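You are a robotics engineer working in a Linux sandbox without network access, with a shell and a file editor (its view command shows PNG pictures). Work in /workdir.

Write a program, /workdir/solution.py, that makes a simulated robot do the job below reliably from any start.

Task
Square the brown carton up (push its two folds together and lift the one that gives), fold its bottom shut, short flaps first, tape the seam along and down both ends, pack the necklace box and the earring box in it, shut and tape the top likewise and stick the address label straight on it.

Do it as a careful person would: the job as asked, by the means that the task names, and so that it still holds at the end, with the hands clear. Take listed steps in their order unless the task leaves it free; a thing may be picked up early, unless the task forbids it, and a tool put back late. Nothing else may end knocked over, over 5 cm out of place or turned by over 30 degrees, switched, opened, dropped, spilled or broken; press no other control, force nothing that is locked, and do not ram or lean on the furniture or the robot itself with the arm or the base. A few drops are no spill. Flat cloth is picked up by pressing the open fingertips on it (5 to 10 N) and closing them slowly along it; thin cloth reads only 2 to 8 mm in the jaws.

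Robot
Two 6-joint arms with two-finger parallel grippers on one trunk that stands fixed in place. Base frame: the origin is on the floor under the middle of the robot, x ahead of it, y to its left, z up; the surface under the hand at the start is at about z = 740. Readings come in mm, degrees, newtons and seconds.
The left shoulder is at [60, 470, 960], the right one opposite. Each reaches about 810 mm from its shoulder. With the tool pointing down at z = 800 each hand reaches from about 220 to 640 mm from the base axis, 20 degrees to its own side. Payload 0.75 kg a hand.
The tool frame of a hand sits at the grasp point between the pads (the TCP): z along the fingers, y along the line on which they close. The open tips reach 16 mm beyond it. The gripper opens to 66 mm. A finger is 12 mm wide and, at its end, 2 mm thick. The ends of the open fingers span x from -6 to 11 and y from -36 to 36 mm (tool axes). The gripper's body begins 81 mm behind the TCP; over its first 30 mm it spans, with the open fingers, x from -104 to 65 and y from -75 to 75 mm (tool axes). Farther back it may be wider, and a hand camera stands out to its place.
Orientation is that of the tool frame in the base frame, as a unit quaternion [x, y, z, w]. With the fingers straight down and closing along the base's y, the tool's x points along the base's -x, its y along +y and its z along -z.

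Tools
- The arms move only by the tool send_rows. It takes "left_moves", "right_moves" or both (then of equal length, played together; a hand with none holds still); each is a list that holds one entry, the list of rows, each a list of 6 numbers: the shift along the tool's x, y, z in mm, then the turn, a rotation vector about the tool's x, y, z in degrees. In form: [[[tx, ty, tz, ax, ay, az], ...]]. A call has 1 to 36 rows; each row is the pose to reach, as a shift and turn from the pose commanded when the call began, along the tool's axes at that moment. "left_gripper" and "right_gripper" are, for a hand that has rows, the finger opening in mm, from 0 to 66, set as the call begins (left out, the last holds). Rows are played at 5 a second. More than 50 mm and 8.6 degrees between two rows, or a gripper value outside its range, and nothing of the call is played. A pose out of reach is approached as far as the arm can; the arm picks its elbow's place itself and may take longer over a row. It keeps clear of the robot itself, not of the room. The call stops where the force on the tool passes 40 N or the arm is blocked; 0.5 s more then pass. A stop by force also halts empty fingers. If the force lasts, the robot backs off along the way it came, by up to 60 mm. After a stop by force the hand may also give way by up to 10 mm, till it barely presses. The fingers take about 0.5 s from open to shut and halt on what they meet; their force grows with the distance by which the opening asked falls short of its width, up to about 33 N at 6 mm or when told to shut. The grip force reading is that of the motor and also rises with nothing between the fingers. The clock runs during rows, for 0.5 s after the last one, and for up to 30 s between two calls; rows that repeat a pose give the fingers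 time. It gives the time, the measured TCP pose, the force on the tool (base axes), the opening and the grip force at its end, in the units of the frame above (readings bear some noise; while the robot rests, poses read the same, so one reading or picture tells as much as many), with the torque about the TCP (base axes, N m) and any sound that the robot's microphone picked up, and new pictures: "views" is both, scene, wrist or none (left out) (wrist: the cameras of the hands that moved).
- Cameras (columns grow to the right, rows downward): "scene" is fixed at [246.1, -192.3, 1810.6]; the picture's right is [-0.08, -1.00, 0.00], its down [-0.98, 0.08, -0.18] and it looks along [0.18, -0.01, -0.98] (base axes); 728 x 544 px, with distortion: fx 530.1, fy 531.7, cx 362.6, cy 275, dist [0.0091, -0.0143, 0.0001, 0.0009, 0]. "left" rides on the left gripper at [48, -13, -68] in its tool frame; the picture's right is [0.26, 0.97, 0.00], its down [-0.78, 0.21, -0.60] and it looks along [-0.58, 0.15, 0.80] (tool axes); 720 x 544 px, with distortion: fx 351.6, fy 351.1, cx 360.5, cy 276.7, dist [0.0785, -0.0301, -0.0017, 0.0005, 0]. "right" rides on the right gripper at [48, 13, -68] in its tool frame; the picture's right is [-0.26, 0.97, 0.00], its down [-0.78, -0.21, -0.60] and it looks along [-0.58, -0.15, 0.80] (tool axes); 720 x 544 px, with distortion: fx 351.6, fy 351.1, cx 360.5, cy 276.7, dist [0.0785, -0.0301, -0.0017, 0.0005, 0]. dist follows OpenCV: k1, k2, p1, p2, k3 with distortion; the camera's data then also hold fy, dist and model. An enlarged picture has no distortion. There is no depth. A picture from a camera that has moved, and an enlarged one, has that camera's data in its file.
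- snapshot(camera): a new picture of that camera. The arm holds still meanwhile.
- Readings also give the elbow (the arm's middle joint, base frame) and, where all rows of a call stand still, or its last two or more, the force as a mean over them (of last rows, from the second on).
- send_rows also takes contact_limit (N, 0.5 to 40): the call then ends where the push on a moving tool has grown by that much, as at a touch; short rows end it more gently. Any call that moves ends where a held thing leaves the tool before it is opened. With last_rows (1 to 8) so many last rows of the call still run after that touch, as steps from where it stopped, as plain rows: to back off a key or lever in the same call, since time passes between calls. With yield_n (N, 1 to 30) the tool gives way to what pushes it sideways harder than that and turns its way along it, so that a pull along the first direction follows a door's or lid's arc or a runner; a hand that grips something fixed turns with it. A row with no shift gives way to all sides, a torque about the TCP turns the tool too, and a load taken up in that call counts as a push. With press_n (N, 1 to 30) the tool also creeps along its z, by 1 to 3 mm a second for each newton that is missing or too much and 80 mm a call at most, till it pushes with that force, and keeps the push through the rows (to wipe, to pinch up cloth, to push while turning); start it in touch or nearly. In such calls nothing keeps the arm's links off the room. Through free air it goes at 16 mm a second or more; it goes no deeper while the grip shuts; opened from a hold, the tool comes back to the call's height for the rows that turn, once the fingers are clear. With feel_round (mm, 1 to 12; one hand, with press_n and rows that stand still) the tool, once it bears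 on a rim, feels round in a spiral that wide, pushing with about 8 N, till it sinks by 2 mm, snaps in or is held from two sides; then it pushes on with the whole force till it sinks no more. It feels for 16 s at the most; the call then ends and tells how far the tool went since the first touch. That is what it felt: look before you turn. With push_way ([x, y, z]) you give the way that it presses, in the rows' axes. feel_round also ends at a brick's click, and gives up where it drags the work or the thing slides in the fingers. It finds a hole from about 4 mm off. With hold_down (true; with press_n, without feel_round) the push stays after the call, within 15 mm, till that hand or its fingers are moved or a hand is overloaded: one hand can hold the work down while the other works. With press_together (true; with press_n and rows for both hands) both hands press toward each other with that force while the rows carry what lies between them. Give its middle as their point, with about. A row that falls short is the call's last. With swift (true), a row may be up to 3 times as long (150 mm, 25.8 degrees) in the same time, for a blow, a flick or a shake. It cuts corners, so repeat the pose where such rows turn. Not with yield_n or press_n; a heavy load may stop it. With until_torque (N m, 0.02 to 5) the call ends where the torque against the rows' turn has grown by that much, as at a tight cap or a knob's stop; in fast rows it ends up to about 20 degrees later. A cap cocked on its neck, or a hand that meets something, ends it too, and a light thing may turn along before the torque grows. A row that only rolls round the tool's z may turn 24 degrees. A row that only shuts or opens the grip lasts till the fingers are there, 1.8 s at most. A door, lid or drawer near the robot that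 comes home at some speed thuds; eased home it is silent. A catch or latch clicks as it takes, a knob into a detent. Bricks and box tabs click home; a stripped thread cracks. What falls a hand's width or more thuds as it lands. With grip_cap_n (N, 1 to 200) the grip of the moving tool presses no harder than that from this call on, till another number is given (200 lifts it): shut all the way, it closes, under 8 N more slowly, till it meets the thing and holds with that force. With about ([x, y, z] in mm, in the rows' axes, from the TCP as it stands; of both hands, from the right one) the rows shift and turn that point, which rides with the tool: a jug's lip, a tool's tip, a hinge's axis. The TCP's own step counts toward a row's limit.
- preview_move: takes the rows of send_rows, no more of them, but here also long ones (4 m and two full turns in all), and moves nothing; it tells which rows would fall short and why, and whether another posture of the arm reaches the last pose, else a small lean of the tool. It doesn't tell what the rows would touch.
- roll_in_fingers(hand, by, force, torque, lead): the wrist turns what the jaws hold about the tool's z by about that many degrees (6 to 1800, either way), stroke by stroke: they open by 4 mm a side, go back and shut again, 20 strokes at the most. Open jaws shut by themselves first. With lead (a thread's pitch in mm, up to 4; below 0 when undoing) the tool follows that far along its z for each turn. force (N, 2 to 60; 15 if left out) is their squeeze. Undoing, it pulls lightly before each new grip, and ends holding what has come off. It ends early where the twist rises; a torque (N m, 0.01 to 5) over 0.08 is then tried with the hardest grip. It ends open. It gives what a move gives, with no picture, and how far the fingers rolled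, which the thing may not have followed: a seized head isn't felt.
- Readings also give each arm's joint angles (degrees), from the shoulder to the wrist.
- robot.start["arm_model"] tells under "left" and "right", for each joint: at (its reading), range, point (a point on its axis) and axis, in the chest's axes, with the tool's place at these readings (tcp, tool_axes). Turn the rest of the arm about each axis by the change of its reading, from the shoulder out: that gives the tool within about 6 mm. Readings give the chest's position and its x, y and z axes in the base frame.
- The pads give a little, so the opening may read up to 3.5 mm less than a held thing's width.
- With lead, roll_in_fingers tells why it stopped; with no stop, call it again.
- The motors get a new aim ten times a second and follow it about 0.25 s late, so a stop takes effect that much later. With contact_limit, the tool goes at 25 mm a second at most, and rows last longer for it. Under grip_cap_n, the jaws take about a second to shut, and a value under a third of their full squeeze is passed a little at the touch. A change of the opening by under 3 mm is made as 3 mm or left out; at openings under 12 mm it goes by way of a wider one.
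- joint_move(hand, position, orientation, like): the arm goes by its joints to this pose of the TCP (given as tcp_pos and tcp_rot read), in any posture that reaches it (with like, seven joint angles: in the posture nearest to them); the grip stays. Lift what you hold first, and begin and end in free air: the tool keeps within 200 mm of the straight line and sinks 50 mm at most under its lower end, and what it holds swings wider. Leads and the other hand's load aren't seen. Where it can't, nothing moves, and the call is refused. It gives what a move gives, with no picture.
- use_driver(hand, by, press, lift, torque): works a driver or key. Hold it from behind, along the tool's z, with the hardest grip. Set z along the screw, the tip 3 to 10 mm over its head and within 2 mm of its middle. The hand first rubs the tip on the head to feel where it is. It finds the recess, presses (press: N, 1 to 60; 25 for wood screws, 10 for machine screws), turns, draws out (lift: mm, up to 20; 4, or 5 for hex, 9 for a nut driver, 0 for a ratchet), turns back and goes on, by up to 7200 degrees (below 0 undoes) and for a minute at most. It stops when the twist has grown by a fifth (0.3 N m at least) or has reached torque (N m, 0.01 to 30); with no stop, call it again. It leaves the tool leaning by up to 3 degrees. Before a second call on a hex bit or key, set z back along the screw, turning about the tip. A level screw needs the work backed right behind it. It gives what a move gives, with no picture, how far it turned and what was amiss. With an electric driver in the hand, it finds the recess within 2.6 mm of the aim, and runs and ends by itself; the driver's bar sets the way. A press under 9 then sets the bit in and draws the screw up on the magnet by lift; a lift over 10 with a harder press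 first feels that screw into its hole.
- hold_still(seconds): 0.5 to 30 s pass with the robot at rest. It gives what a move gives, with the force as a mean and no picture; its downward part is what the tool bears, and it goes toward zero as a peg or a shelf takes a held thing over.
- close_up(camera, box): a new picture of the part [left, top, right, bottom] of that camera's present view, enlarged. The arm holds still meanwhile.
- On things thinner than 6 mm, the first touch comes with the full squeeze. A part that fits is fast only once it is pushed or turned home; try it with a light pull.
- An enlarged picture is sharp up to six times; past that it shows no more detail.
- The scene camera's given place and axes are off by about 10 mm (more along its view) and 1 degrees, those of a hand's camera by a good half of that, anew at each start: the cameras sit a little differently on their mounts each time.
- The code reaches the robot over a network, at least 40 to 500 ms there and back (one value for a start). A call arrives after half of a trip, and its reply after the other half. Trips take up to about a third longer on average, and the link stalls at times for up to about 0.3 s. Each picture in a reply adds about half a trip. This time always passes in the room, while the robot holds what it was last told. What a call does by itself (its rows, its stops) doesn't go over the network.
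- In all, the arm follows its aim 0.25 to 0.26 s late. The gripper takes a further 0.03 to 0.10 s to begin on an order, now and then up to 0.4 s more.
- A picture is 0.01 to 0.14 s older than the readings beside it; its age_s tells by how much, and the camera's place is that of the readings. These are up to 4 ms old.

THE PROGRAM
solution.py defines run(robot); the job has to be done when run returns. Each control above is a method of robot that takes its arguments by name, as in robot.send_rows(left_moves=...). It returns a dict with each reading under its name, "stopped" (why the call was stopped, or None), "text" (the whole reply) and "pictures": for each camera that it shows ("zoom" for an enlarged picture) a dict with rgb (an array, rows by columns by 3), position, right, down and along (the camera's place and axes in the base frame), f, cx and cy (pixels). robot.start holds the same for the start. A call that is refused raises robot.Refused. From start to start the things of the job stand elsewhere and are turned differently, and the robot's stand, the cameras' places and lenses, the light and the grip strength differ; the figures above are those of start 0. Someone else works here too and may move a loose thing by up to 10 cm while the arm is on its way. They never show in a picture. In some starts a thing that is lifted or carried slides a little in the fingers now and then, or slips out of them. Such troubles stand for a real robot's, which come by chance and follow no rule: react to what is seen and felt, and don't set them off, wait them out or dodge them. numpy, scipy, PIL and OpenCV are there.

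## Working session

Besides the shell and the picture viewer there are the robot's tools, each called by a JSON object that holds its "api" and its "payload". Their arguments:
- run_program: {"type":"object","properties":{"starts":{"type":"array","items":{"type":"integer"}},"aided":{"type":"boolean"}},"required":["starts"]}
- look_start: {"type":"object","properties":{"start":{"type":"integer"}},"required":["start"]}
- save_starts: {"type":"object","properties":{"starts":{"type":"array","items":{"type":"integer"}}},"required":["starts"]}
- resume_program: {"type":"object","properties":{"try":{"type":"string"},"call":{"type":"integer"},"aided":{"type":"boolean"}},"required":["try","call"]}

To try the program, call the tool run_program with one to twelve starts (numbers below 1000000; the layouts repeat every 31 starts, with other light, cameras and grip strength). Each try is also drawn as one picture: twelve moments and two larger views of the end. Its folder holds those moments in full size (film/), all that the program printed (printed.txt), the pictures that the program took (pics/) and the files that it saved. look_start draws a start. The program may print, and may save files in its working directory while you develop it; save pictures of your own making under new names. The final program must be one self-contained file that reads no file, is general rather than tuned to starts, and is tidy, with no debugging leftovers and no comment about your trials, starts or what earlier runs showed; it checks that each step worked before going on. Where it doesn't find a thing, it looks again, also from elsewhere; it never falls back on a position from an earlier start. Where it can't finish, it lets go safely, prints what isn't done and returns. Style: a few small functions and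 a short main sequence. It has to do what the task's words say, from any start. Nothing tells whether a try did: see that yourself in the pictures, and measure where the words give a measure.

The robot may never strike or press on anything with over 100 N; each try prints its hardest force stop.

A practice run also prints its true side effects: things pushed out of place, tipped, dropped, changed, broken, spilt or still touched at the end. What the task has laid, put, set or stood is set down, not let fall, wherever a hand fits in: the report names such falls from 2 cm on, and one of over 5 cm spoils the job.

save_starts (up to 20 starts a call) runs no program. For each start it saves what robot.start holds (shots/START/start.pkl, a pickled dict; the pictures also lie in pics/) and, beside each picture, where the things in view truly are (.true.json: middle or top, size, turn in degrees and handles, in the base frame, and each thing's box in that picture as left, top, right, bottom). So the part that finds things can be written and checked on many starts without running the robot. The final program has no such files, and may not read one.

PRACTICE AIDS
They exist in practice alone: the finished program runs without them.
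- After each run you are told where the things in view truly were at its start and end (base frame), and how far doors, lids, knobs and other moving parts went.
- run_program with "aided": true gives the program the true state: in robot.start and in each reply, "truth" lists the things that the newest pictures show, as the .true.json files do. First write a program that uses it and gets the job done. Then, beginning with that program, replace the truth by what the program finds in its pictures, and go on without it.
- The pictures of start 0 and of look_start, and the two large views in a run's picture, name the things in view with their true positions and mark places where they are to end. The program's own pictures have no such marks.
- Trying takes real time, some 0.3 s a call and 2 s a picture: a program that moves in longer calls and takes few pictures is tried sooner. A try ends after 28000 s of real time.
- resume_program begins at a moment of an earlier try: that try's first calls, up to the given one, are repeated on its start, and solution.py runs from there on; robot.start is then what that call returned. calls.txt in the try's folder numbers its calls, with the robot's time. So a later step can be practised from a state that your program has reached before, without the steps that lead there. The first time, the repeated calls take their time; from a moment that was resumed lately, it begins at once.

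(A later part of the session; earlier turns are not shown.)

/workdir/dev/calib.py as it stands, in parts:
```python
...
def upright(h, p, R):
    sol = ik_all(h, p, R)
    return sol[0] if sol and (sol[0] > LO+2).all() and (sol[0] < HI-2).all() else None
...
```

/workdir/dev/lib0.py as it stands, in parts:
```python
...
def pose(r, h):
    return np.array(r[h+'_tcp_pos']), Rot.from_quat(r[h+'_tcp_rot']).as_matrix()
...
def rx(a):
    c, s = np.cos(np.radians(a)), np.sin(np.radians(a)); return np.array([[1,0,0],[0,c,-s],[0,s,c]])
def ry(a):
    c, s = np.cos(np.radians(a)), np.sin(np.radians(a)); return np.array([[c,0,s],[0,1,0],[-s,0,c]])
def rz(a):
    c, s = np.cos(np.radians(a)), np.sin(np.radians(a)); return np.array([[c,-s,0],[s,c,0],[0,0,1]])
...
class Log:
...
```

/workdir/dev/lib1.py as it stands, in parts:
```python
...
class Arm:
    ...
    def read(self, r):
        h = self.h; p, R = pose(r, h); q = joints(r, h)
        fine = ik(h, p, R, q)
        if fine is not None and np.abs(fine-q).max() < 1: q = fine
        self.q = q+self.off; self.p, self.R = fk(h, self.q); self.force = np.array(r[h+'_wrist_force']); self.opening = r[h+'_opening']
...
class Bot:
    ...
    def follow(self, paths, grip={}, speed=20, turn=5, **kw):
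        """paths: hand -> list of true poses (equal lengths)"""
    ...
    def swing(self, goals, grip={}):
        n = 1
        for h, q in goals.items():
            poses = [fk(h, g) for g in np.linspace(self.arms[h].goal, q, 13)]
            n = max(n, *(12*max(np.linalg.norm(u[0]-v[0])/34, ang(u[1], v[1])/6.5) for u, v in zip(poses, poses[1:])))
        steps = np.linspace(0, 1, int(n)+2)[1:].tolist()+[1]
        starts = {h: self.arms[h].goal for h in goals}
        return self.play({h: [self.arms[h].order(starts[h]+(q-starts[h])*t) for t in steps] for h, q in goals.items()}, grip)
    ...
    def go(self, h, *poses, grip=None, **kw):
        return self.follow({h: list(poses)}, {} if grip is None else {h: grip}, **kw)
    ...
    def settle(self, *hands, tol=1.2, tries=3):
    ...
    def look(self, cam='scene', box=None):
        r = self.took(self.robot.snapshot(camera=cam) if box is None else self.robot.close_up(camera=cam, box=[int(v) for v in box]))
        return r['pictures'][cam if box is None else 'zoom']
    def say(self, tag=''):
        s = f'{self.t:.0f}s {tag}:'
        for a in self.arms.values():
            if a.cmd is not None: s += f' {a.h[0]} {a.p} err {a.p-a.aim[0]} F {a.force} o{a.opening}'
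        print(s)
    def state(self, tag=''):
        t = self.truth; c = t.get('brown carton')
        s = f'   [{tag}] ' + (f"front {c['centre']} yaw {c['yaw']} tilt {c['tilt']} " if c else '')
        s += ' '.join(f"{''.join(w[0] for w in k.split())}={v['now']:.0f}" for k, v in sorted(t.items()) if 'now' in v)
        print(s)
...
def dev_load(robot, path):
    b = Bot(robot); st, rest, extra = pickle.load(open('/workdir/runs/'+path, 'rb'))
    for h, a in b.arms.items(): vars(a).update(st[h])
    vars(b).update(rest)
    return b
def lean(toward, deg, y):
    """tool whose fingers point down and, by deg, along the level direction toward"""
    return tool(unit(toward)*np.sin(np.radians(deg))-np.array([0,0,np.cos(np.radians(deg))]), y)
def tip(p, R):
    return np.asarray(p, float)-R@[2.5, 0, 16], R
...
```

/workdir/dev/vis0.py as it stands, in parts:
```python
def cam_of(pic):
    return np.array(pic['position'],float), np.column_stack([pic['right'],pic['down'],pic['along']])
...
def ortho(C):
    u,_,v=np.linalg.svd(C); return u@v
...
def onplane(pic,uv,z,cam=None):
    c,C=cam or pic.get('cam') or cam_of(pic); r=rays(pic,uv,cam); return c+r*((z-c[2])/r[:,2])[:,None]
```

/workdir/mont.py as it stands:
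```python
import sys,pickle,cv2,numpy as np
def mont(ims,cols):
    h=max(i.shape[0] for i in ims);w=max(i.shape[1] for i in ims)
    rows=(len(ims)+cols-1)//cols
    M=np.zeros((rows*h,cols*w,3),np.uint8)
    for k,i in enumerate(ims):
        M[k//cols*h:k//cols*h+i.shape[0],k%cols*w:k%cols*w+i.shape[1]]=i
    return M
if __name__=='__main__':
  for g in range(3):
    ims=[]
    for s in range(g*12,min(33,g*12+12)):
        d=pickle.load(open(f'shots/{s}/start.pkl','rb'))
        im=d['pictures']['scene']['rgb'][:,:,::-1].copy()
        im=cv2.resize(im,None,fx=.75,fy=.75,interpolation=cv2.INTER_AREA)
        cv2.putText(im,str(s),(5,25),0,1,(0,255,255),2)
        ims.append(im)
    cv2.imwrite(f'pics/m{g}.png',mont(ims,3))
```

```bash
cd /workdir; cat > dev/e6.py <<'E'
def frame(b):
    c=b.truth['brown carton']; R=rz(c['yaw']); o=np.array([*c['centre'][:2],740.])
    return o,R
def run(robot):
    robot=Log(robot); b=dev_load(robot,'010_start7/state_cal.pkl')
    o=np.array([415,-60,740.]); C=rz(-89); ex,ey=C[:,0],C[:,1]
    P=lambda x,y,z:o+C@[x,y,z]
    RL=lean(ex,12,-ex); RR=lean(-ex,38,-ex)
    b.swing({'left':upright('left',*tip(P(-118,0,120),RL)),'right':upright('right',*tip(P(275,0,120),RR))},{'left':0,'right':0})
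    b.follow({'left':[tip(P(-118,0,15),RL)],'right':[tip(P(275,0,15),RR)]}); b.settle('left','right')
    b.follow({'left':[tip(P(-116,0,1),RL)],'right':[tip(P(270,0,2),RR)]},speed=5); b.say(); b.look(); b.state()
    b.follow({'left':[tip(P(-110,0,1),RL)],'right':[tip(P(260,0,2),RR)]},speed=3); b.say(); b.state()
    for x,z in ((255,2),(250,2),(247,4),(245,10),(243,20),(240,35)):
        b.go('right',tip(P(x,0,z),RR),speed=3); b.say((x,z)); b.state()
    b.look()
E
python3 - <<'E'
s=open('/workdir/dev/lib1.py').read()
s=s.replace("""s += f' {a.h[0]} {a.p} err {a.p-a.aim[0]} F {a.force} o{a.opening}'""","""s += f' {a.h[0].upper()}{a.p.round().astype(int)} e{a.p-a.aim[0]} F{a.force.round().astype(int)}' + (f' o{a.opening}' if 0 < a.opening < 66 else '')""")
s=s.replace("        print(s)\n    def state","        print(re.sub(' +', ' ', s))\n    def state").replace("SAG = ","import re\nSAG = ",1)
open('/workdir/dev/lib1.py','w').write(s)
E
./mk e6
```

```text
(no output)
```

{"api": "resume_program", "payload": {"try": "010_start7", "call": 32, "aided": true}}

```text
start 7: the program ran to its end; ended at 134 s after 13 calls; force stops 4, the hardest at 42 N; side effects: none; picture: runs/011_start7/film.png
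truly, at the start (base frame, mm): brown carton middle [415.0, -60.0, 742.0], turned -89.0 degrees; necklace box middle [366.0, 119.0, 755.0], turned -120.0 degrees; brown carton inside top [371.0, -61.0, 818.0], turned -89.0 degrees; earring box middle [341.0, 282.0, 757.0], turned -69.0 degrees; address label middle [501.0, 226.0, 815.0], turned -122.0 degrees; label feeder middle [533.0, 206.0, 777.0], turned -122.0 degrees; brown carton left bottom flap middle [330.0, -32.0, 748.0], turned to 0.0 degrees (shut 90.0, open 0.0); brown carton front bottom flap middle [327.0, -62.0, 742.0], turned to 0.0 degrees (shut 90.0, open 0.0); brown carton left wall middle [415.0, -30.0, 748.0], turned to 2.0 degrees (shut 90.0, open 0.0); brown carton back bottom flap middle [330.0, -212.0, 751.0], turned to 0.0 degrees (shut 90.0, open 0.0); brown carton back wall middle [419.0, -210.0, 751.0], turned to 178.0 degrees (shut 90.0, open 0.0); brown carton left top flap middle [500.0, -28.0, 748.0], turned to 0.0 degrees (shut 90.0, open 0.0); brown carton front top flap middle [504.0, -58.0, 742.0], turned to 0.0 degrees (shut 90.0, open 0.0); brown carton back top flap middle [508.0, -208.0, 751.0], turned to 0.0 degrees (shut 90.0, open 0.0); duster middle [336.0, 502.0, 760.0], its own corners [[322.0, 521.0, 741.0], [285.0, 430.0, 746.0], [390.0, 440.0, 741.0], [392.0, 612.0, 741.0]], 18% lying open
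truly, at the end (base frame, mm): brown carton middle [415.0, -60.0, 742.0], turned -89.0 degrees; necklace box middle [366.0, 119.0, 755.0], turned -120.0 degrees; brown carton inside top [371.0, -61.0, 818.0], turned -89.0 degrees; earring box middle [341.0, 282.0, 757.0], turned -69.0 degrees; address label middle [501.0, 226.0, 815.0], turned -122.0 degrees; brown carton left wall middle [415.0, -30.0, 748.0], turned to 2.0 degrees (shut 90.0, open 0.0); brown carton right wall middle [420.0, -240.0, 744.0], turned to 2.0 degrees (shut 90.0, open 0.0); brown carton back wall middle [419.0, -210.0, 751.0], turned to 178.0 degrees (shut 90.0, open 0.0); brown carton left top flap middle [500.0, -28.0, 748.0], turned to 0.0 degrees (shut 90.0, open 0.0); brown carton left bottom flap middle [330.0, -32.0, 748.0], turned to 0.0 degrees (shut 90.0, open 0.0); brown carton back top flap middle [508.0, -208.0, 751.0], turned to 0.0 degrees (shut 90.0, open 0.0); brown carton front top flap middle [504.0, -58.0, 742.0], turned to 0.0 degrees (shut 90.0, open 0.0); brown carton back bottom flap middle [330.0, -212.0, 751.0], turned to 0.0 degrees (shut 90.0, open 0.0); red tape gun middle [437.0, -457.0, 769.0], turned 14.0 degrees; brown carton front bottom flap middle [327.0, -62.0, 742.0], turned to 0.0 degrees (shut 90.0, open 0.0); label feeder middle [533.0, 206.0, 777.0], turned -122.0 degrees
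truly, parts that move: brown carton left bottom flap turns from 90 (shut) to 0 (open) degrees: 0 at the start, 0 to 0 on the way, 0 at the end; brown carton front bottom flap turns from 90 (shut) to 0 (open) degrees: 0 at the start, 0 to 0 on the way, 0 at the end; brown carton left wall turns from 90 (shut) to 0 (open) degrees: 2 at the start, 2 to 2 on the way, 2 at the end; brown carton back bottom flap turns from 90 (shut) to 0 (open) degrees: 0 at the start, 0 to 0 on the way, 0 at the end; brown carton back wall turns from 90 (shut) to 0 (open) degrees: 178 at the start, 178 to 178 on the way, 178 at the end; brown carton left top flap turns from 90 (shut) to 0 (open) degrees: 0 at the start, 0 to 0 on the way, 0 at the end; brown carton front top flap turns from 90 (shut) to 0 (open) degrees: 0 at the start, 0 to 0 on the way, 0 at the end; brown carton back top flap turns from 90 (shut) to 0 (open) degrees: 0 at the start, 0 to 0 on the way, 0 at the end
STOP 115.3 stopped in row 2 (right hand): the force on the tool passed its limit at 42 N (the readings are from after the stop); the commanded pose is now the measured one []
STOP 117.5 stopped in row 6 (right hand): the force on the tool passed its limit at 40 N (the readings are from after the stop); the commanded pose is now the measured one []
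118s : L[420 55 771] e[0. 0. 0.] F[ 0 1 -1] R[ 436 -341 781] e[0. 0. 0.] F[-1 1 4]
   [] front [415.0, -60.0, 742.0] yaw -89.0 tilt 0 bbf=0 btf=0 bw=178 fbf=0 ftf=0 lbf=0 ltf=0 lw=2
STOP 121.1 stopped in row 11 (right hand): the force on the tool passed its limit at 40 N (the readings are from after the stop); the commanded pose is now the measured one []
121s : L[419 49 772] e[0. 0. 0.] F[-1 2 -1] R[ 436 -331 781] e[0. 0. 0.] F[-2 0 5]
   [] front [415.0, -60.0, 742.0] yaw -89.0 tilt 0 bbf=0 btf=0 bw=178 fbf=0 ftf=0 lbf=0 ltf=0 lw=2
124s (255, 2): L[419 48 772] e[ 0. -0.2 0.2] F[-2 2 -1] R[ 436 -325 780] e[13.9 -0.1 25.1] F[-8 -5 37]
   [] front [415.0, -60.0, 742.0] yaw -89.0 tilt 0 bbf=0 btf=0 bw=178 fbf=0 ftf=0 lbf=0 ltf=0 lw=2
STOP 125.3 stopped in row 2 (right hand): the force on the tool passed its limit at 40 N (the readings are from after the stop); the commanded pose is now the measured one []
125s (250, 2): L[419 48 772] e[ 0. -0.2 0.2] F[-1 1 0] R[ 436 -324 780] e[0. 0. 0.] F[-3 0 5]
   [] front [415.0, -60.0, 742.0] yaw -89.0 tilt 0 bbf=0 btf=0 bw=178 fbf=0 ftf=0 lbf=0 ltf=0 lw=2
128s (247, 4): L[419 48 772] e[ 0. -0.3 0.3] F[-1 0 -1] R[ 435 -319 779] e[13.5 -2. 22. ] F[-10 -5 31]
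   [] front [415.0, -60.0, 742.0] yaw -89.0 tilt 0 bbf=0 btf=0 bw=178 fbf=0 ftf=0 lbf=0 ltf=0 lw=2
129s (245, 10): L[419 48 772] e[-0.1 -0.3 0.3] F[-1 1 0] R[ 432 -315 778] e[10. -0.5 15.6] F[4 0 0]
   [] front [415.0, -60.0, 742.0] yaw -89.0 tilt 0 bbf=0 btf=0 bw=178 fbf=0 ftf=0 lbf=0 ltf=0 lw=2
131s (243, 20): L[419 48 772] e[-0.1 -0.3 0.3] F[ 0 0 -1] R[ 427 -312 780] e[5.5 0.3 7.1] F[ 8 0 -8]
   [] front [415.0, -60.0, 742.0] yaw -89.0 tilt 0 bbf=0 btf=0 bw=178 fbf=0 ftf=0 lbf=0 ltf=0 lw=2
133s (240, 35): L[419 48 772] e[-0.1 -0.3 0.4] F[ 0 0 -1] R[ 426 -310 794] e[ 4. -0.2 6.4] F[11 0 -9]
   [] front [415.0, -60.0, 742.0] yaw -89.0 tilt 0 bbf=0 btf=0 bw=178 fbf=0 ftf=0 lbf=0 ltf=0 lw=2
```

```bash
cd /workdir; cat > dev/e6.py <<'E'
def run(robot):
    robot=Log(robot); b=dev_load(robot,'010_start7/state_cal.pkl')
    o=np.array([415,-60,740.]); C=rz(-89); ex,ey=C[:,0],C[:,1]
    P=lambda x,y,z:o+C@[x,y,z]
    RL=lean(ex,12,-ex); RR=lean(-ex,18,-ex)
    b.swing({'left':upright('left',*tip(P(-118,0,120),RL)),'right':upright('right',*tip(P(275,0,120),RR))},{'left':0,'right':0})
    b.follow({'left':[tip(P(-118,0,15),RL)],'right':[tip(P(275,0,15),RR)]}); b.settle('left','right')
    b.follow({'left':[tip(P(-116,0,1),RL)],'right':[tip(P(270,0,2),RR)]},speed=5); b.say(); b.look(); b.state()
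    b.follow({'left':[tip(P(-110,0,1),RL)],'right':[tip(P(260,0,2),RR)]},speed=3); b.say(); b.state()
    for x,z in ((255,2),(250,2),(247,4),(245,10),(243,20),(240,35),(230,60)):
        b.go('right',tip(P(x,0,z),RR),speed=3); b.say((x,z)); b.state()
    b.look()
E
./mk e6
```

```text
(no output)
```

{"api": "resume_program", "payload": {"try": "010_start7", "call": 32, "aided": true}}

```text
start 7: the program ran to its end; ended at 132 s after 16 calls; force stops 0; side effects: carton right is still touched; carton left is still touched; picture: runs/012_start7/film.png
truly, at the start (base frame, mm): brown carton middle [415.0, -60.0, 742.0], turned -89.0 degrees; necklace box middle [366.0, 119.0, 755.0], turned -120.0 degrees; brown carton inside top [371.0, -61.0, 818.0], turned -89.0 degrees; earring box middle [341.0, 282.0, 757.0], turned -69.0 degrees; address label middle [501.0, 226.0, 815.0], turned -122.0 degrees; label feeder middle [533.0, 206.0, 777.0], turned -122.0 degrees; brown carton left bottom flap middle [330.0, -32.0, 748.0], turned to 0.0 degrees (shut 90.0, open 0.0); brown carton front bottom flap middle [327.0, -62.0, 742.0], turned to 0.0 degrees (shut 90.0, open 0.0); brown carton left wall middle [415.0, -30.0, 748.0], turned to 2.0 degrees (shut 90.0, open 0.0); brown carton back bottom flap middle [330.0, -212.0, 751.0], turned to 0.0 degrees (shut 90.0, open 0.0); brown carton back wall middle [419.0, -210.0, 751.0], turned to 178.0 degrees (shut 90.0, open 0.0); brown carton left top flap middle [500.0, -28.0, 748.0], turned to 0.0 degrees (shut 90.0, open 0.0); brown carton front top flap middle [504.0, -58.0, 742.0], turned to 0.0 degrees (shut 90.0, open 0.0); brown carton back top flap middle [508.0, -208.0, 751.0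], turned to 0.0 degrees (shut 90.0, open 0.0); duster middle [336.0, 502.0, 760.0], its own corners [[322.0, 521.0, 741.0], [285.0, 430.0, 746.0], [390.0, 440.0, 741.0], [392.0, 612.0, 741.0]], 18% lying open
truly, at the end (base frame, mm): necklace box middle [360.0, 124.0, 755.0], turned -121.0 degrees; brown carton inside top [373.0, -37.0, 834.0], turned -88.0 degrees; earring box middle [341.0, 282.0, 757.0], turned -69.0 degrees; address label middle [501.0, 226.0, 815.0], turned -122.0 degrees; brown carton left wall middle [417.0, -17.0, 760.0], turned to 2.0 degrees (shut 90.0, open 0.0); brown carton right wall middle [423.0, -226.0, 789.0], turned to 2.0 degrees (shut 90.0, open 0.0); brown carton left top flap middle [502.0, -15.0, 760.0], turned to 0.0 degrees (shut 90.0, open 0.0); brown carton back wall middle [422.0, -195.0, 791.0], turned to 178.0 degrees (shut 90.0, open 0.0); brown carton left bottom flap middle [332.0, -20.0, 760.0], turned to 0.0 degrees (shut 90.0, open 0.0); brown carton right bottom flap middle [338.0, -228.0, 789.0], turned to -0.0 degrees (shut 90.0, open 0.0); brown carton front top flap middle [507.0, -46.0, 758.0], turned to 0.0 degrees (shut 90.0, open 0.0); brown carton back top flap middle [511.0, -192.0, 791.0], turned to 0.0 degrees (shut 90.0, open 0.0); brown carton front bottom flap middle [329.0, -51.0, 758.0], turned to 0.0 degrees (shut 90.0, open 0.0); brown carton back bottom flap middle [333.0, -197.0, 791.0], turned to 0.0 degrees (shut 90.0, open 0.0); red tape gun middle [424.0, -465.0, 769.0], turned 16.0 degrees; label feeder middle [533.0, 206.0, 777.0], turned -122.0 degrees
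truly, parts that move: brown carton left bottom flap turns from 90 (shut) to 0 (open) degrees: 0 at the start, 0 to 0 on the way, 0 at the end; brown carton front bottom flap turns from 90 (shut) to 0 (open) degrees: 0 at the start, 0 to 0 on the way, 0 at the end; brown carton left wall turns from 90 (shut) to 0 (open) degrees: 2 at the start, 2 to 2 on the way, 2 at the end; brown carton back bottom flap turns from 90 (shut) to 0 (open) degrees: 0 at the start, 0 to 0 on the way, 0 at the end; brown carton back wall turns from 90 (shut) to 0 (open) degrees: 178 at the start, 178 to 178 on the way, 178 at the end; brown carton left top flap turns from 90 (shut) to 0 (open) degrees: 0 at the start, 0 to 0 on the way, 0 at the end; brown carton front top flap turns from 90 (shut) to 0 (open) degrees: 0 at the start, 0 to 0 on the way, 0 at the end; brown carton back top flap turns from 90 (shut) to 0 (open) degrees: 0 at the start, 0 to 0 on the way, 0 at the end
119s : L[417 60 758] e[1.2 1.1 0.9] F[-11 11 5] R[ 422 -335 758] e[-0.4 0.2 0.8] F[-9 -3 6]
   [] bbf=0 btf=0 bw=178 fbf=0 ftf=0 lbf=0 ltf=0 lw=2
121s : L[414 55 756] e[-1.5 1.7 -0.5] F[-14 14 4] R[ 422 -325 758] e[0.1 0.1 0.6] F[-10 -3 5]
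   [] bbf=0 btf=0 bw=178 fbf=0 ftf=0 lbf=0 ltf=0 lw=2
122s (255, 2): L[414 55 756] e[-1.4 1.4 -0.4] F[-13 12 3] R[ 422 -319 758] e[0.1 0.8 1. ] F[-9 -4 5]
   [] bbf=0 btf=0 bw=178 fbf=0 ftf=0 lbf=0 ltf=0 lw=2
123s (250, 2): L[414 55 756] e[-1.3 1.5 -0.3] F[-11 12 5] R[ 423 -318 758] e[ 1.3 -2.7 0.6] F[-8 -6 6]
   [] bbf=0 btf=0 bw=178 fbf=0 ftf=0 lbf=0 ltf=0 lw=2
124s (247, 4): L[416 56 756] e[ 0.1 2.8 -0.8] F[-10 12 3] R[ 424 -316 759] e[ 2.3 -4.4 -0.6] F[-3 -6 -4]
   [] bbf=0 btf=0 bw=178 fbf=0 ftf=0 lbf=0 ltf=0 lw=2
126s (245, 10): L[416 57 756] e[ 0.2 4. -0.9] F[-13 16 4] R[ 425 -315 765] e[ 2.8 -5.2 -0.1] F[ 4 -5 -8]
   [] bbf=0 btf=0 bw=178 fbf=0 ftf=0 lbf=0 ltf=0 lw=2
127s (243, 20): L[416 58 756] e[ 0.7 4.4 -1. ] F[-12 15 5] R[ 425 -314 776] e[ 2.8 -6.1 0.3] F[ 1 -6 -8]
   [] bbf=0 btf=0 bw=178 fbf=0 ftf=0 lbf=0 ltf=0 lw=2
129s (240, 35): L[417 58 756] e[ 1.1 4.6 -0.9] F[-10 13 5] R[ 424 -312 789] e[ 2.6 -7.6 -0.9] F[-2 -8 -3]
   [] bbf=0 btf=0 bw=178 fbf=0 ftf=0 lbf=0 ltf=0 lw=2
132s (230, 60): L[418 60 756] e[ 2.3 6.3 -1. ] F[-9 14 7] R[ 427 -308 814] e[ 5. -13.2 -0.7] F[ -2 -13 -8]
   [] bbf=0 btf=0 bw=178 fbf=0 ftf=0 lbf=0 ltf=0 lw=2
```

```bash
cd /workdir
cat > dev/e6.py <<'E'
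def run(robot):
    robot=Log(robot); b=dev_load(robot,'010_start7/state_cal.pkl')
    o=np.array([415,-60,740.]); C=rz(-89); ex,ey=C[:,0],C[:,1]
    P=lambda x,y,z:o+C@[x,y,z]
    RL=lean(ex,22,-ex); RR=lean(-ex,20,-ex)
    b.swing({'left':upright('left',*tip(P(-118,0,120),RL)),'right':upright('right',*tip(P(275,0,120),RR))},{'left':0,'right':0})
    b.follow({'left':[tip(P(-115,0,15),RL)],'right':[tip(P(270,0,15),RR)]}); b.settle('left','right')
    b.follow({'left':[tip(P(-112,0,1),RL)],'right':[tip(P(265,0,2),RR)]},speed=5); b.say(); b.look('left'); b.look('right'); b.look(); b.state()
    for d in (5,10,15,20,25,30,35):
        ok=b.follow({'left':[tip(P(-108+d,0,1),RL)],'right':[tip(P(258-d,0,2),RR)]},speed=3); b.say(d); b.state()
        if not ok or b.truth['left wall']['now']>8: break
    b.look('left'); b.look('right'); b.look()
E
./mk e6
```

```text
(no output)
```

{"api": "resume_program", "payload": {"try": "010_start7", "call": 32, "aided": true}}

```text
start 7: the program ran to its end; ended at 126 s after 16 calls; force stops 1, the hardest at 40 N; side effects: carton is still touched; carton back is still touched; picture: runs/013_start7/film.png
truly, at the start (base frame, mm): brown carton middle [415.0, -60.0, 742.0], turned -89.0 degrees; necklace box middle [366.0, 119.0, 755.0], turned -120.0 degrees; brown carton inside top [371.0, -61.0, 818.0], turned -89.0 degrees; earring box middle [341.0, 282.0, 757.0], turned -69.0 degrees; address label middle [501.0, 226.0, 815.0], turned -122.0 degrees; label feeder middle [533.0, 206.0, 777.0], turned -122.0 degrees; brown carton left bottom flap middle [330.0, -32.0, 748.0], turned to 0.0 degrees (shut 90.0, open 0.0); brown carton front bottom flap middle [327.0, -62.0, 742.0], turned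 to 0.0 degrees (shut 90.0, open 0.0); brown carton left wall middle [415.0, -30.0, 748.0], turned to 2.0 degrees (shut 90.0, open 0.0); brown carton back bottom flap middle [330.0, -212.0, 751.0], turned to 0.0 degrees (shut 90.0, open 0.0); brown carton back wall middle [419.0, -210.0, 751.0], turned to 178.0 degrees (shut 90.0, open 0.0); brown carton left top flap middle [500.0, -28.0, 748.0], turned to 0.0 degrees (shut 90.0, open 0.0); brown carton front top flap middle [504.0, -58.0, 742.0], turned to 0.0 degrees (shut 90.0, open 0.0); brown carton back top flap middle [508.0, -208.0, 751.0], turned to 0.0 degrees (shut 90.0, open 0.0); duster middle [336.0, 502.0, 760.0], its own corners [[322.0, 521.0, 741.0], [285.0, 430.0, 746.0], [390.0, 440.0, 741.0], [392.0, 612.0, 741.0]], 18% lying open
truly, at the end (base frame, mm): brown carton middle [422.0, -58.0, 742.0], turned -89.0 degrees; necklace box middle [359.0, 125.0, 755.0], turned -121.0 degrees; brown carton inside top [378.0, -58.0, 819.0], turned -89.0 degrees; earring box middle [341.0, 282.0, 757.0], turned -69.0 degrees; address label middle [501.0, 226.0, 815.0], turned -122.0 degrees; brown carton left wall middle [422.0, -27.0, 748.0], turned to 2.0 degrees (shut 90.0, open 0.0); brown carton right wall middle [425.0, -238.0, 744.0], turned to 2.0 degrees (shut 90.0, open 0.0); brown carton back wall middle [425.0, -207.0, 751.0], turned to 178.0 degrees (shut 90.0, open 0.0); brown carton left top flap middle [507.0, -26.0, 748.0], turned to 0.0 degrees (shut 90.0, open 0.0); brown carton left bottom flap middle [337.0, -29.0, 748.0], turned to 0.0 degrees (shut 90.0, open 0.0); red tape gun middle [424.0, -465.0, 769.0], turned 16.0 degrees; brown carton front top flap middle [511.0, -56.0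, 742.0], turned to 0.0 degrees (shut 90.0, open 0.0); brown carton back top flap middle [514.0, -206.0, 751.0], turned to 0.0 degrees (shut 90.0, open 0.0); brown carton back bottom flap middle [336.0, -209.0, 751.0], turned to 0.0 degrees (shut 90.0, open 0.0); brown carton front bottom flap middle [334.0, -59.0, 742.0], turned to 0.0 degrees (shut 90.0, open 0.0); label feeder middle [533.0, 206.0, 777.0], turned -122.0 degrees
truly, parts that move: brown carton left bottom flap turns from 90 (shut) to 0 (open) degrees: 0 at the start, 0 to 0 on the way, 0 at the end; brown carton front bottom flap turns from 90 (shut) to 0 (open) degrees: 0 at the start, 0 to 0 on the way, 0 at the end; brown carton left wall turns from 90 (shut) to 0 (open) degrees: 2 at the start, 2 to 2 on the way, 2 at the end; brown carton back bottom flap turns from 90 (shut) to 0 (open) degrees: 0 at the start, 0 to 0 on the way, 0 at the end; brown carton back wall turns from 90 (shut) to 0 (open) degrees: 178 at the start, 178 to 178 on the way, 178 at the end; brown carton left top flap turns from 90 (shut) to 0 (open) degrees: 0 at the start, 0 to 0 on the way, 0 at the end; brown carton front top flap turns from 90 (shut) to 0 (open) degrees: 0 at the start, 0 to 0 on the way, 0 at the end; brown carton back top flap turns from 90 (shut) to 0 (open) degrees: 0 at the start, 0 to 0 on the way, 0 at the end
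119s : L[421 58 762] e[5.1 0.2 6.5] F[-6 7 9] R[ 420 -330 757] e[-1.9 0.7 -0.3] F[-10 -3 6]
   [] front [415.0, -60.0, 742.0] yaw -89.0 tilt 0 bbf=0 btf=0 bw=178 fbf=0 ftf=0 lbf=0 ltf=0 lw=2 rw=2
122s 5: L[416 55 754] e[ 0.3 5.6 -1.8] F[-14 16 5] R[ 421 -320 757] e[-0.7 -1.9 -0.3] F[-10 -7 6]
   [] front [416.0, -56.0, 742.0] yaw -89.0 tilt 0 bbf=0 btf=0 bw=178 fbf=0 ftf=0 lbf=0 ltf=0 lw=2 rw=2
123s 10: L[418 54 754] e[ 1.9 10.1 -1.7] F[-16 20 9] R[ 423 -320 757] e[ 1. -7. -0.4] F[-12 -12 11]
   [] front [417.0, -56.0, 742.0] yaw -89.0 tilt 0 bbf=0 btf=0 bw=178 fbf=0 ftf=0 lbf=0 ltf=0 lw=2 rw=2
124s 15: L[421 53 754] e[ 5.2 14.3 -1.7] F[-18 30 12] R[ 424 -321 757] e[ 1.7 -12.6 -0.3] F[-13 -19 12]
   [] front [420.0, -57.0, 742.0] yaw -89.0 tilt 0 bbf=0 btf=0 bw=178 fbf=0 ftf=0 lbf=0 ltf=0 lw=2 rw=2
STOP 125.2 stopped in row 2 (left hand): the force on the tool passed its limit at 40 N (the readings are from after the stop); the commanded pose is now the measured one []
125s 20: L[423 53 754] e[0. 0. 0.] F[ 5 -3 1] R[ 426 -322 757] e[0. 0. 0.] F[2 1 1]
   [] front [422.0, -58.0, 742.0] yaw -89.0 tilt 0 bbf=0 btf=0 bw=178 fbf=0 ftf=0 lbf=0 ltf=0 lw=2 rw=2
```

```bash
cd /workdir; cat > show <<'E'
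#!/usr/bin/env python3
import sys,glob,cv2
sys.path.insert(0,'/workdir')
from mont import mont
run=glob.glob('/workdir/runs/'+sys.argv[1]+'*')[0]; sel=sys.argv[2] if len(sys.argv)>2 else ':'; cols=int(sys.argv[3]) if len(sys.argv)>3 else 2; sc=float(sys.argv[4]) if len(sys.argv)>4 else 1
fs=sorted(glob.glob(run+'/pics/*.png'))
fs=eval('fs[%s]'%sel) if ':' in sel else [fs[int(i)] for i in sel.split(',')]
ims=[]
for f in fs:
    im=cv2.resize(cv2.imread(f),None,fx=sc,fy=sc,interpolation=cv2.INTER_AREA); cv2.putText(im,f.split('/')[-1][:-4],(4,16),0,.55,(0,255,255),2); ims.append(im)
cv2.imwrite('/workdir/pics/a.png',mont(ims,cols)); print(len(fs),'pictures')
E
chmod +x show; ./show 013 -3:-1
```

```text
2 pictures
```

View /workdir/pics/a.png

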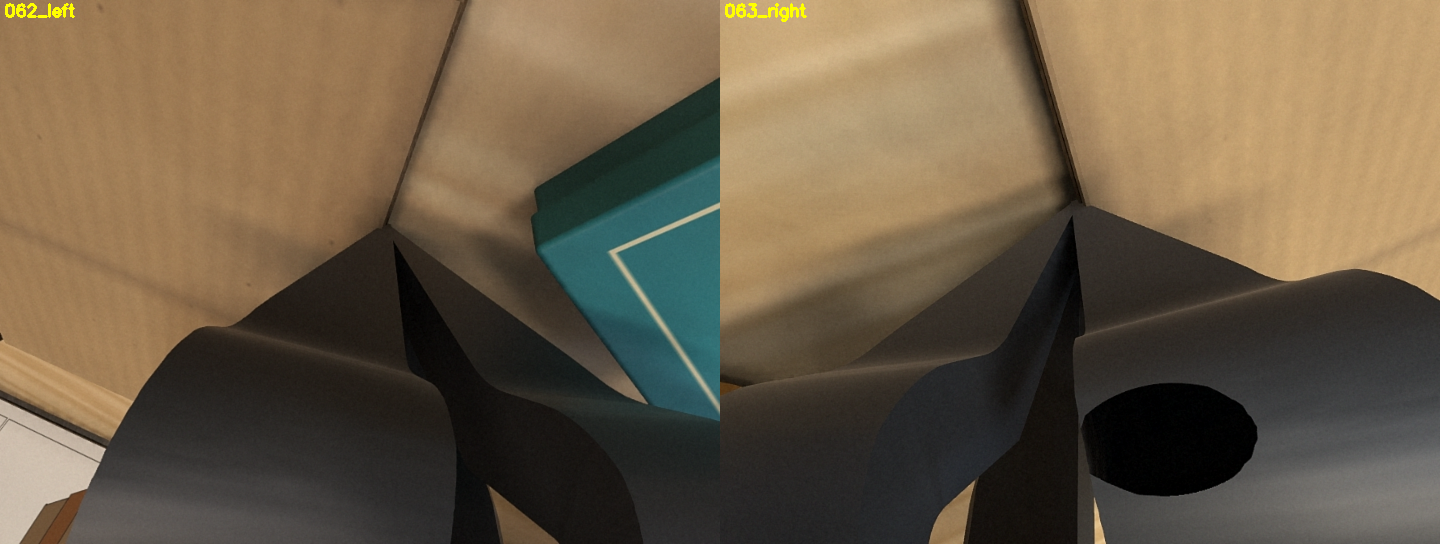

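```bash
cd /workdir; python3 - <<'E'
for f in ('lib0','vis0','lib1','calib'): exec(open(f'dev/{f}.py').read())
d=pickle.load(open('shots/0/start.pkl','rb')); v=d['pictures']['right']; p,R=pose(d,'right'); c,C=cam_of(v)
mt=np.array([-.78,-1.53,-10.35,-.21,-.08,0]); cam=(R.T@(c-p)+mt[:3],rx(mt[3])@ry(mt[4])@R.T@ortho(C))
print(cam[0],onplane(v,[[248,219],[263,245],[481,158],[481,191]],16,cam))
E
cat > dev/e6.py <<'E'
def run(robot):
    robot=Log(robot); b=dev_load(robot,'010_start7/state_cal.pkl')
    o=np.array([415,-60,740.]); C=rz(-89); ex,ey=C[:,0],C[:,1]
    P=lambda x,y,z:o+C@[x,y,z]
    RL=lean(ex,24,-ey); RR=lean(-ex,22,ey); print(RL[:,0],RR[:,0])
    tip=lambda p,R:(p-R@[10,0,16],R)
    b.swing({'left':upright('left',*tip(P(-118,10,120),RL)),'right':upright('right',*tip(P(275,10,120),RR))},{'left':0,'right':0})
    b.follow({'left':[tip(P(-110,10,15),RL)],'right':[tip(P(265,10,20),RR)]}); b.settle('left','right')
    b.follow({'left':[tip(P(-108,10,4.5),RL)],'right':[tip(P(260,10,8.5),RR)]},speed=5); b.settle('left','right',tol=.7); b.say(); b.look(); b.state()
    for d in (3,6,10,14,18,22,26):
        ok=b.follow({'left':[tip(P(-105+d,10,4.5),RL)],'right':[tip(P(255-d,10,8.5),RR)]},speed=3); b.say(d); b.state()
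        if not ok or b.truth['left wall']['now']>8: break
    b.look('left'); b.look('right'); b.look()
E
./mk e6
```

```text
[ 47.2  11.8 -78.6] [[  8.2 -32.7  16. ]
 [ -1.2 -32.3  16. ]
 [  8.6  34.9  16. ]
 [ -0.7  34.4  16. ]]
```

{"api": "resume_program", "payload": {"try": "010_start7", "call": 32, "aided": true}}

```text
start 7: the program ran to its end; ended at 129 s after 17 calls; force stops 1, the hardest at 40 N; side effects: carton is still touched; carton right is still touched; carton back is still touched; carton left is still touched; picture: runs/014_start7/film.png
truly, at the start (base frame, mm): brown carton middle [415.0, -60.0, 742.0], turned -89.0 degrees; necklace box middle [366.0, 119.0, 755.0], turned -120.0 degrees; brown carton inside top [371.0, -61.0, 818.0], turned -89.0 degrees; earring box middle [341.0, 282.0, 757.0], turned -69.0 degrees; address label middle [501.0, 226.0, 815.0], turned -122.0 degrees; label feeder middle [533.0, 206.0, 777.0], turned -122.0 degrees; brown carton left bottom flap middle [330.0, -32.0, 748.0], turned to 0.0 degrees (shut 90.0, open 0.0); brown carton front bottom flap middle [327.0, -62.0, 742.0], turned to 0.0 degrees (shut 90.0, open 0.0); brown carton left wall middle [415.0, -30.0, 748.0], turned to 2.0 degrees (shut 90.0, open 0.0); brown carton back bottom flap middle [330.0, -212.0, 751.0], turned to 0.0 degrees (shut 90.0, open 0.0); brown carton back wall middle [419.0, -210.0, 751.0], turned to 178.0 degrees (shut 90.0, open 0.0); brown carton left top flap middle [500.0, -28.0, 748.0], turned to 0.0 degrees (shut 90.0, open 0.0); brown carton front top flap middle [504.0, -58.0, 742.0], turned to 0.0 degrees (shut 90.0, open 0.0); brown carton back top flap middle [508.0, -208.0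, 751.0], turned to 0.0 degrees (shut 90.0, open 0.0); duster middle [336.0, 502.0, 760.0], its own corners [[322.0, 521.0, 741.0], [285.0, 430.0, 746.0], [390.0, 440.0, 741.0], [392.0, 612.0, 741.0]], 18% lying open
truly, at the end (base frame, mm): brown carton middle [419.0, -58.0, 742.0], turned -89.0 degrees; necklace box middle [356.0, 125.0, 755.0], turned -120.0 degrees; brown carton inside top [374.0, -60.0, 819.0], turned -89.0 degrees; earring box middle [341.0, 282.0, 757.0], turned -69.0 degrees; address label middle [501.0, 226.0, 815.0], turned -122.0 degrees; brown carton left wall middle [418.0, -28.0, 749.0], turned to 2.0 degrees (shut 90.0, open 0.0); brown carton left top flap middle [503.0, -27.0, 749.0], turned to 0.0 degrees (shut 90.0, open 0.0); brown carton right top flap middle [507.0, -237.0, 744.0], turned to -0.0 degrees (shut 90.0, open 0.0); brown carton back wall middle [422.0, -208.0, 751.0], turned to 178.0 degrees (shut 90.0, open 0.0); red tape gun middle [424.0, -465.0, 769.0], turned 16.0 degrees; brown carton left bottom flap middle [333.0, -30.0, 749.0], turned to 0.0 degrees (shut 90.0, open 0.0); brown carton back top flap middle [511.0, -206.0, 751.0], turned to 0.0 degrees (shut 90.0, open 0.0); brown carton front top flap middle [507.0, -57.0, 742.0], turned to 0.0 degrees (shut 90.0, open 0.0); brown carton back bottom flap middle [333.0, -210.0, 751.0], turned to 0.0 degrees (shut 90.0, open 0.0); brown carton front bottom flap middle [330.0, -60.0, 742.0], turned to 0.0 degrees (shut 90.0, open 0.0); label feeder middle [533.0, 206.0, 777.0], turned -122.0 degrees
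truly, parts that move: brown carton left bottom flap turns from 90 (shut) to 0 (open) degrees: 0 at the start, 0 to 0 on the way, 0 at the end; brown carton front bottom flap turns from 90 (shut) to 0 (open) degrees: 0 at the start, 0 to 0 on the way, 0 at the end; brown carton left wall turns from 90 (shut) to 0 (open) degrees: 2 at the start, 2 to 2 on the way, 2 at the end; brown carton back bottom flap turns from 90 (shut) to 0 (open) degrees: 0 at the start, 0 to 0 on the way, 0 at the end; brown carton back wall turns from 90 (shut) to 0 (open) degrees: 178 at the start, 178 to 178 on the way, 178 at the end; brown carton left top flap turns from 90 (shut) to 0 (open) degrees: 0 at the start, 0 to 0 on the way, 0 at the end; brown carton front top flap turns from 90 (shut) to 0 (open) degrees: 0 at the start, 0 to 0 on the way, 0 at the end; brown carton back top flap turns from 90 (shut) to 0 (open) degrees: 0 at the start, 0 to 0 on the way, 0 at the end
[ 0.  -0.9  0.4] [-0.   0.9  0.4]
122s : L[422 63 754] e[-0.6 -0.3 -0.9] F[12 -9 -4] R[ 431 -335 761] e[1.1 0.3 1. ] F[-10 0 3]
   [] bbf=0 btf=0 bw=178 fbf=0 ftf=0 lbf=0 ltf=0 lw=2
124s 3: L[423 62 754] e[ 0.5 4. -0.8] F[-12 15 14] R[ 430 -329 759] e[ 0.6 -1.7 -0.4] F[-10 -5 5]
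   [] bbf=0 btf=0 bw=178 fbf=0 ftf=0 lbf=0 ltf=0 lw=2
125s 6: L[424 61 754] e[ 0.9 6.3 -0.8] F[-14 20 15] R[ 431 -329 758] e[ 1.9 -4.8 -1.1] F[-7 -6 4]
   [] bbf=0 btf=0 bw=178 fbf=0 ftf=0 lbf=0 ltf=0 lw=2
126s 10: L[425 60 754] e[ 1.7 9.2 -0.8] F[-18 26 19] R[ 432 -329 758] e[ 2.8 -9.3 -1.5] F[ -8 -12 6]
   [] bbf=0 btf=0 bw=178 fbf=0 ftf=0 lbf=0 ltf=0 lw=2
STOP 127.3 stopped in row 2 (left hand): the force on the tool passed its limit at 40 N (the readings are from after the stop); the commanded pose is now the measured one []
127s 14: L[427 60 754] e[0. 0. 0.] F[ 2 -1 0] R[ 434 -331 758] e[0. 0. 0.] F[ 0 -1 1]
   [] bbf=0 btf=0 bw=178 fbf=0 ftf=0 lbf=0 ltf=0 lw=2
```

```bash
cd /workdir
cat > dev/e6.py <<'E'
def run(robot):
    robot=Log(robot); b=dev_load(robot,'010_start7/state_cal.pkl')
    o=np.array([415,-60,740.]); C=rz(-89); ex,ey=C[:,0],C[:,1]
    P=lambda x,y,z:o+C@[x,y,z]
    RL=lean(ex,27,-ex); RR=lean(-ex,27,-ex)
    tl=lambda x,z:(P(x,35,z)-RL@[4,33,16],RL)
    tr=lambda x,z:(P(x,35,z)-RR@[4,-33,16],RR)
    b.swing({'left':upright('left',*tl(-118,120)),'right':upright('right',*tr(275,120))},{'left':66,'right':66})
    b.follow({'left':[tl(-110,15)],'right':[tr(262,20)]}); b.settle('left','right')
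    b.follow({'left':[tl(-108,3.5)],'right':[tr(259,8.5)]},speed=5); b.settle('left','right',tol=.7); b.say(); b.look(); b.state()
    for d in (3,6,10,14,18,22,26):
        ok=b.follow({'left':[tl(-105+d*.7,3.5)],'right':[tr(255-d*1.3,8.5+d*.1)]},speed=3); b.say(d); b.state()
        if not ok or b.truth['left wall']['now']>8: break
    b.look('left'); b.look('right'); b.look()
E
./mk e6
```

```text
(no output)
```

{"api": "resume_program", "payload": {"try": "010_start7", "call": 32, "aided": true}}

```text
start 7: the program ran to its end; ended at 131 s after 18 calls; force stops 1, the hardest at 40 N; side effects: carton is still touched; carton back is still touched; picture: runs/015_start7/film.png
truly, at the start (base frame, mm): brown carton middle [415.0, -60.0, 742.0], turned -89.0 degrees; necklace box middle [366.0, 119.0, 755.0], turned -120.0 degrees; brown carton inside top [371.0, -61.0, 818.0], turned -89.0 degrees; earring box middle [341.0, 282.0, 757.0], turned -69.0 degrees; address label middle [501.0, 226.0, 815.0], turned -122.0 degrees; label feeder middle [533.0, 206.0, 777.0], turned -122.0 degrees; brown carton left bottom flap middle [330.0, -32.0, 748.0], turned to 0.0 degrees (shut 90.0, open 0.0); brown carton front bottom flap middle [327.0, -62.0, 742.0], turned to 0.0 degrees (shut 90.0, open 0.0); brown carton left wall middle [415.0, -30.0, 748.0], turned to 2.0 degrees (shut 90.0, open 0.0); brown carton back bottom flap middle [330.0, -212.0, 751.0], turned to 0.0 degrees (shut 90.0, open 0.0); brown carton back wall middle [419.0, -210.0, 751.0], turned to 178.0 degrees (shut 90.0, open 0.0); brown carton left top flap middle [500.0, -28.0, 748.0], turned to 0.0 degrees (shut 90.0, open 0.0); brown carton front top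 flap middle [504.0, -58.0, 742.0], turned to 0.0 degrees (shut 90.0, open 0.0); brown carton back top flap middle [508.0, -208.0, 751.0], turned to 0.0 degrees (shut 90.0, open 0.0); duster middle [336.0, 502.0, 760.0], its own corners [[322.0, 521.0, 741.0], [285.0, 430.0, 746.0], [390.0, 440.0, 741.0], [392.0, 612.0, 741.0]], 18% lying open
truly, at the end (base frame, mm): brown carton middle [424.0, -56.0, 742.0], turned -89.0 degrees; necklace box middle [366.0, 119.0, 755.0], turned -120.0 degrees; brown carton inside top [380.0, -57.0, 818.0], turned -89.0 degrees; earring box middle [341.0, 282.0, 757.0], turned -69.0 degrees; address label middle [501.0, 226.0, 815.0], turned -122.0 degrees; brown carton left wall middle [424.0, -26.0, 748.0], turned to 2.0 degrees (shut 90.0, open 0.0); brown carton left top flap middle [509.0, -24.0, 748.0], turned to 0.0 degrees (shut 90.0, open 0.0); brown carton back wall middle [428.0, -206.0, 751.0], turned to 178.0 degrees (shut 90.0, open 0.0); brown carton front top flap middle [513.0, -54.0, 742.0], turned to 0.0 degrees (shut 90.0, open 0.0); brown carton back top flap middle [516.0, -204.0, 751.0], turned to 0.0 degrees (shut 90.0, open 0.0); brown carton left bottom flap middle [339.0, -28.0, 748.0], turned to 0.0 degrees (shut 90.0, open 0.0); brown carton back bottom flap middle [339.0, -208.0, 751.0], turned to 0.0 degrees (shut 90.0, open 0.0); brown carton front bottom flap middle [336.0, -58.0, 742.0], turned to 0.0 degrees (shut 90.0, open 0.0); red tape gun middle [424.0, -465.0, 769.0], turned 16.0 degrees; label feeder middle [533.0, 206.0, 777.0], turned -122.0 degrees; carton leaflet middle [731.0, -118.0, 873.0], turned -83.0 degrees
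truly, parts that move: brown carton left bottom flap turns from 90 (shut) to 0 (open) degrees: 0 at the start, 0 to 0 on the way, 0 at the end; brown carton front bottom flap turns from 90 (shut) to 0 (open) degrees: 0 at the start, 0 to 0 on the way, 0 at the end; brown carton left wall turns from 90 (shut) to 0 (open) degrees: 2 at the start, 2 to 2 on the way, 2 at the end; brown carton back bottom flap turns from 90 (shut) to 0 (open) degrees: 0 at the start, 0 to 0 on the way, 0 at the end; brown carton back wall turns from 90 (shut) to 0 (open) degrees: 178 at the start, 178 to 178 on the way, 178 at the end; brown carton left top flap turns from 90 (shut) to 0 (open) degrees: 0 at the start, 0 to 0 on the way, 0 at the end; brown carton front top flap turns from 90 (shut) to 0 (open) degrees: 0 at the start, 0 to 0 on the way, 0 at the end; brown carton back top flap turns from 90 (shut) to 0 (open) degrees: 0 at the start, 0 to 0 on the way, 0 at the end
122s : L[452 26 772] e[-0.7 -0.1 -0.9] F[ 15 -11 -8] R[ 458 -296 779] e[ 0.1 -0.1 0.8] F[10 2 -8]
   [] bbf=0 btf=0 bw=178 fbf=0 ftf=0 lbf=0 ltf=0 lw=2
123s 3: L[453 25 772] e[ 0.8 3.1 -0.6] F[-17 18 4] R[ 462 -292 782] e[ 3.6 -3.4 3.5] F[-9 -6 0]
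   [] bbf=0 btf=0 bw=178 fbf=0 ftf=0 lbf=0 ltf=0 lw=2
125s 6: L[455 24 771] e[ 2.3 5.1 -1.7] F[-19 20 5] R[ 463 -291 782] e[ 5. -7. 3.3] F[-11 -8 4]
   [] bbf=0 btf=0 bw=178 fbf=0 ftf=0 lbf=0 ltf=0 lw=2
126s 10: L[456 25 771] e[ 3.4 8. -1.8] F[-18 23 7] R[ 464 -291 779] e[ 6. -12.1 0. ] F[-12 -14 8]
   [] bbf=0 btf=0 bw=178 fbf=0 ftf=0 lbf=0 ltf=0 lw=2
127s 14: L[457 24 771] e[ 4.1 10.7 -2. ] F[-21 26 8] R[ 464 -291 779] e[ 5.9 -16.8 -0.5] F[ -8 -17 8]
   [] bbf=0 btf=0 bw=178 fbf=0 ftf=0 lbf=0 ltf=0 lw=2
128s 18: L[460 25 771] e[ 6.8 13.8 -1.9] F[-20 29 9] R[ 465 -290 778] e[ 6.9 -21.2 -1.1] F[-12 -20 8]
   [] bbf=0 btf=0 bw=178 fbf=0 ftf=0 lbf=0 ltf=0 lw=2
STOP 129.6 stopped in row 2 (left hand): the force on the tool passed its limit at 40 N (the readings are from after the stop); the commanded pose is now the measured one []
130s 22: L[462 25 771] e[0. 0. 0.] F[-1 1 0] R[ 466 -290 778] e[0. 0. 0.] F[-2 -1 0]
   [] bbf=0 btf=0 bw=178 fbf=0 ftf=0 lbf=0 ltf=0 lw=2
```

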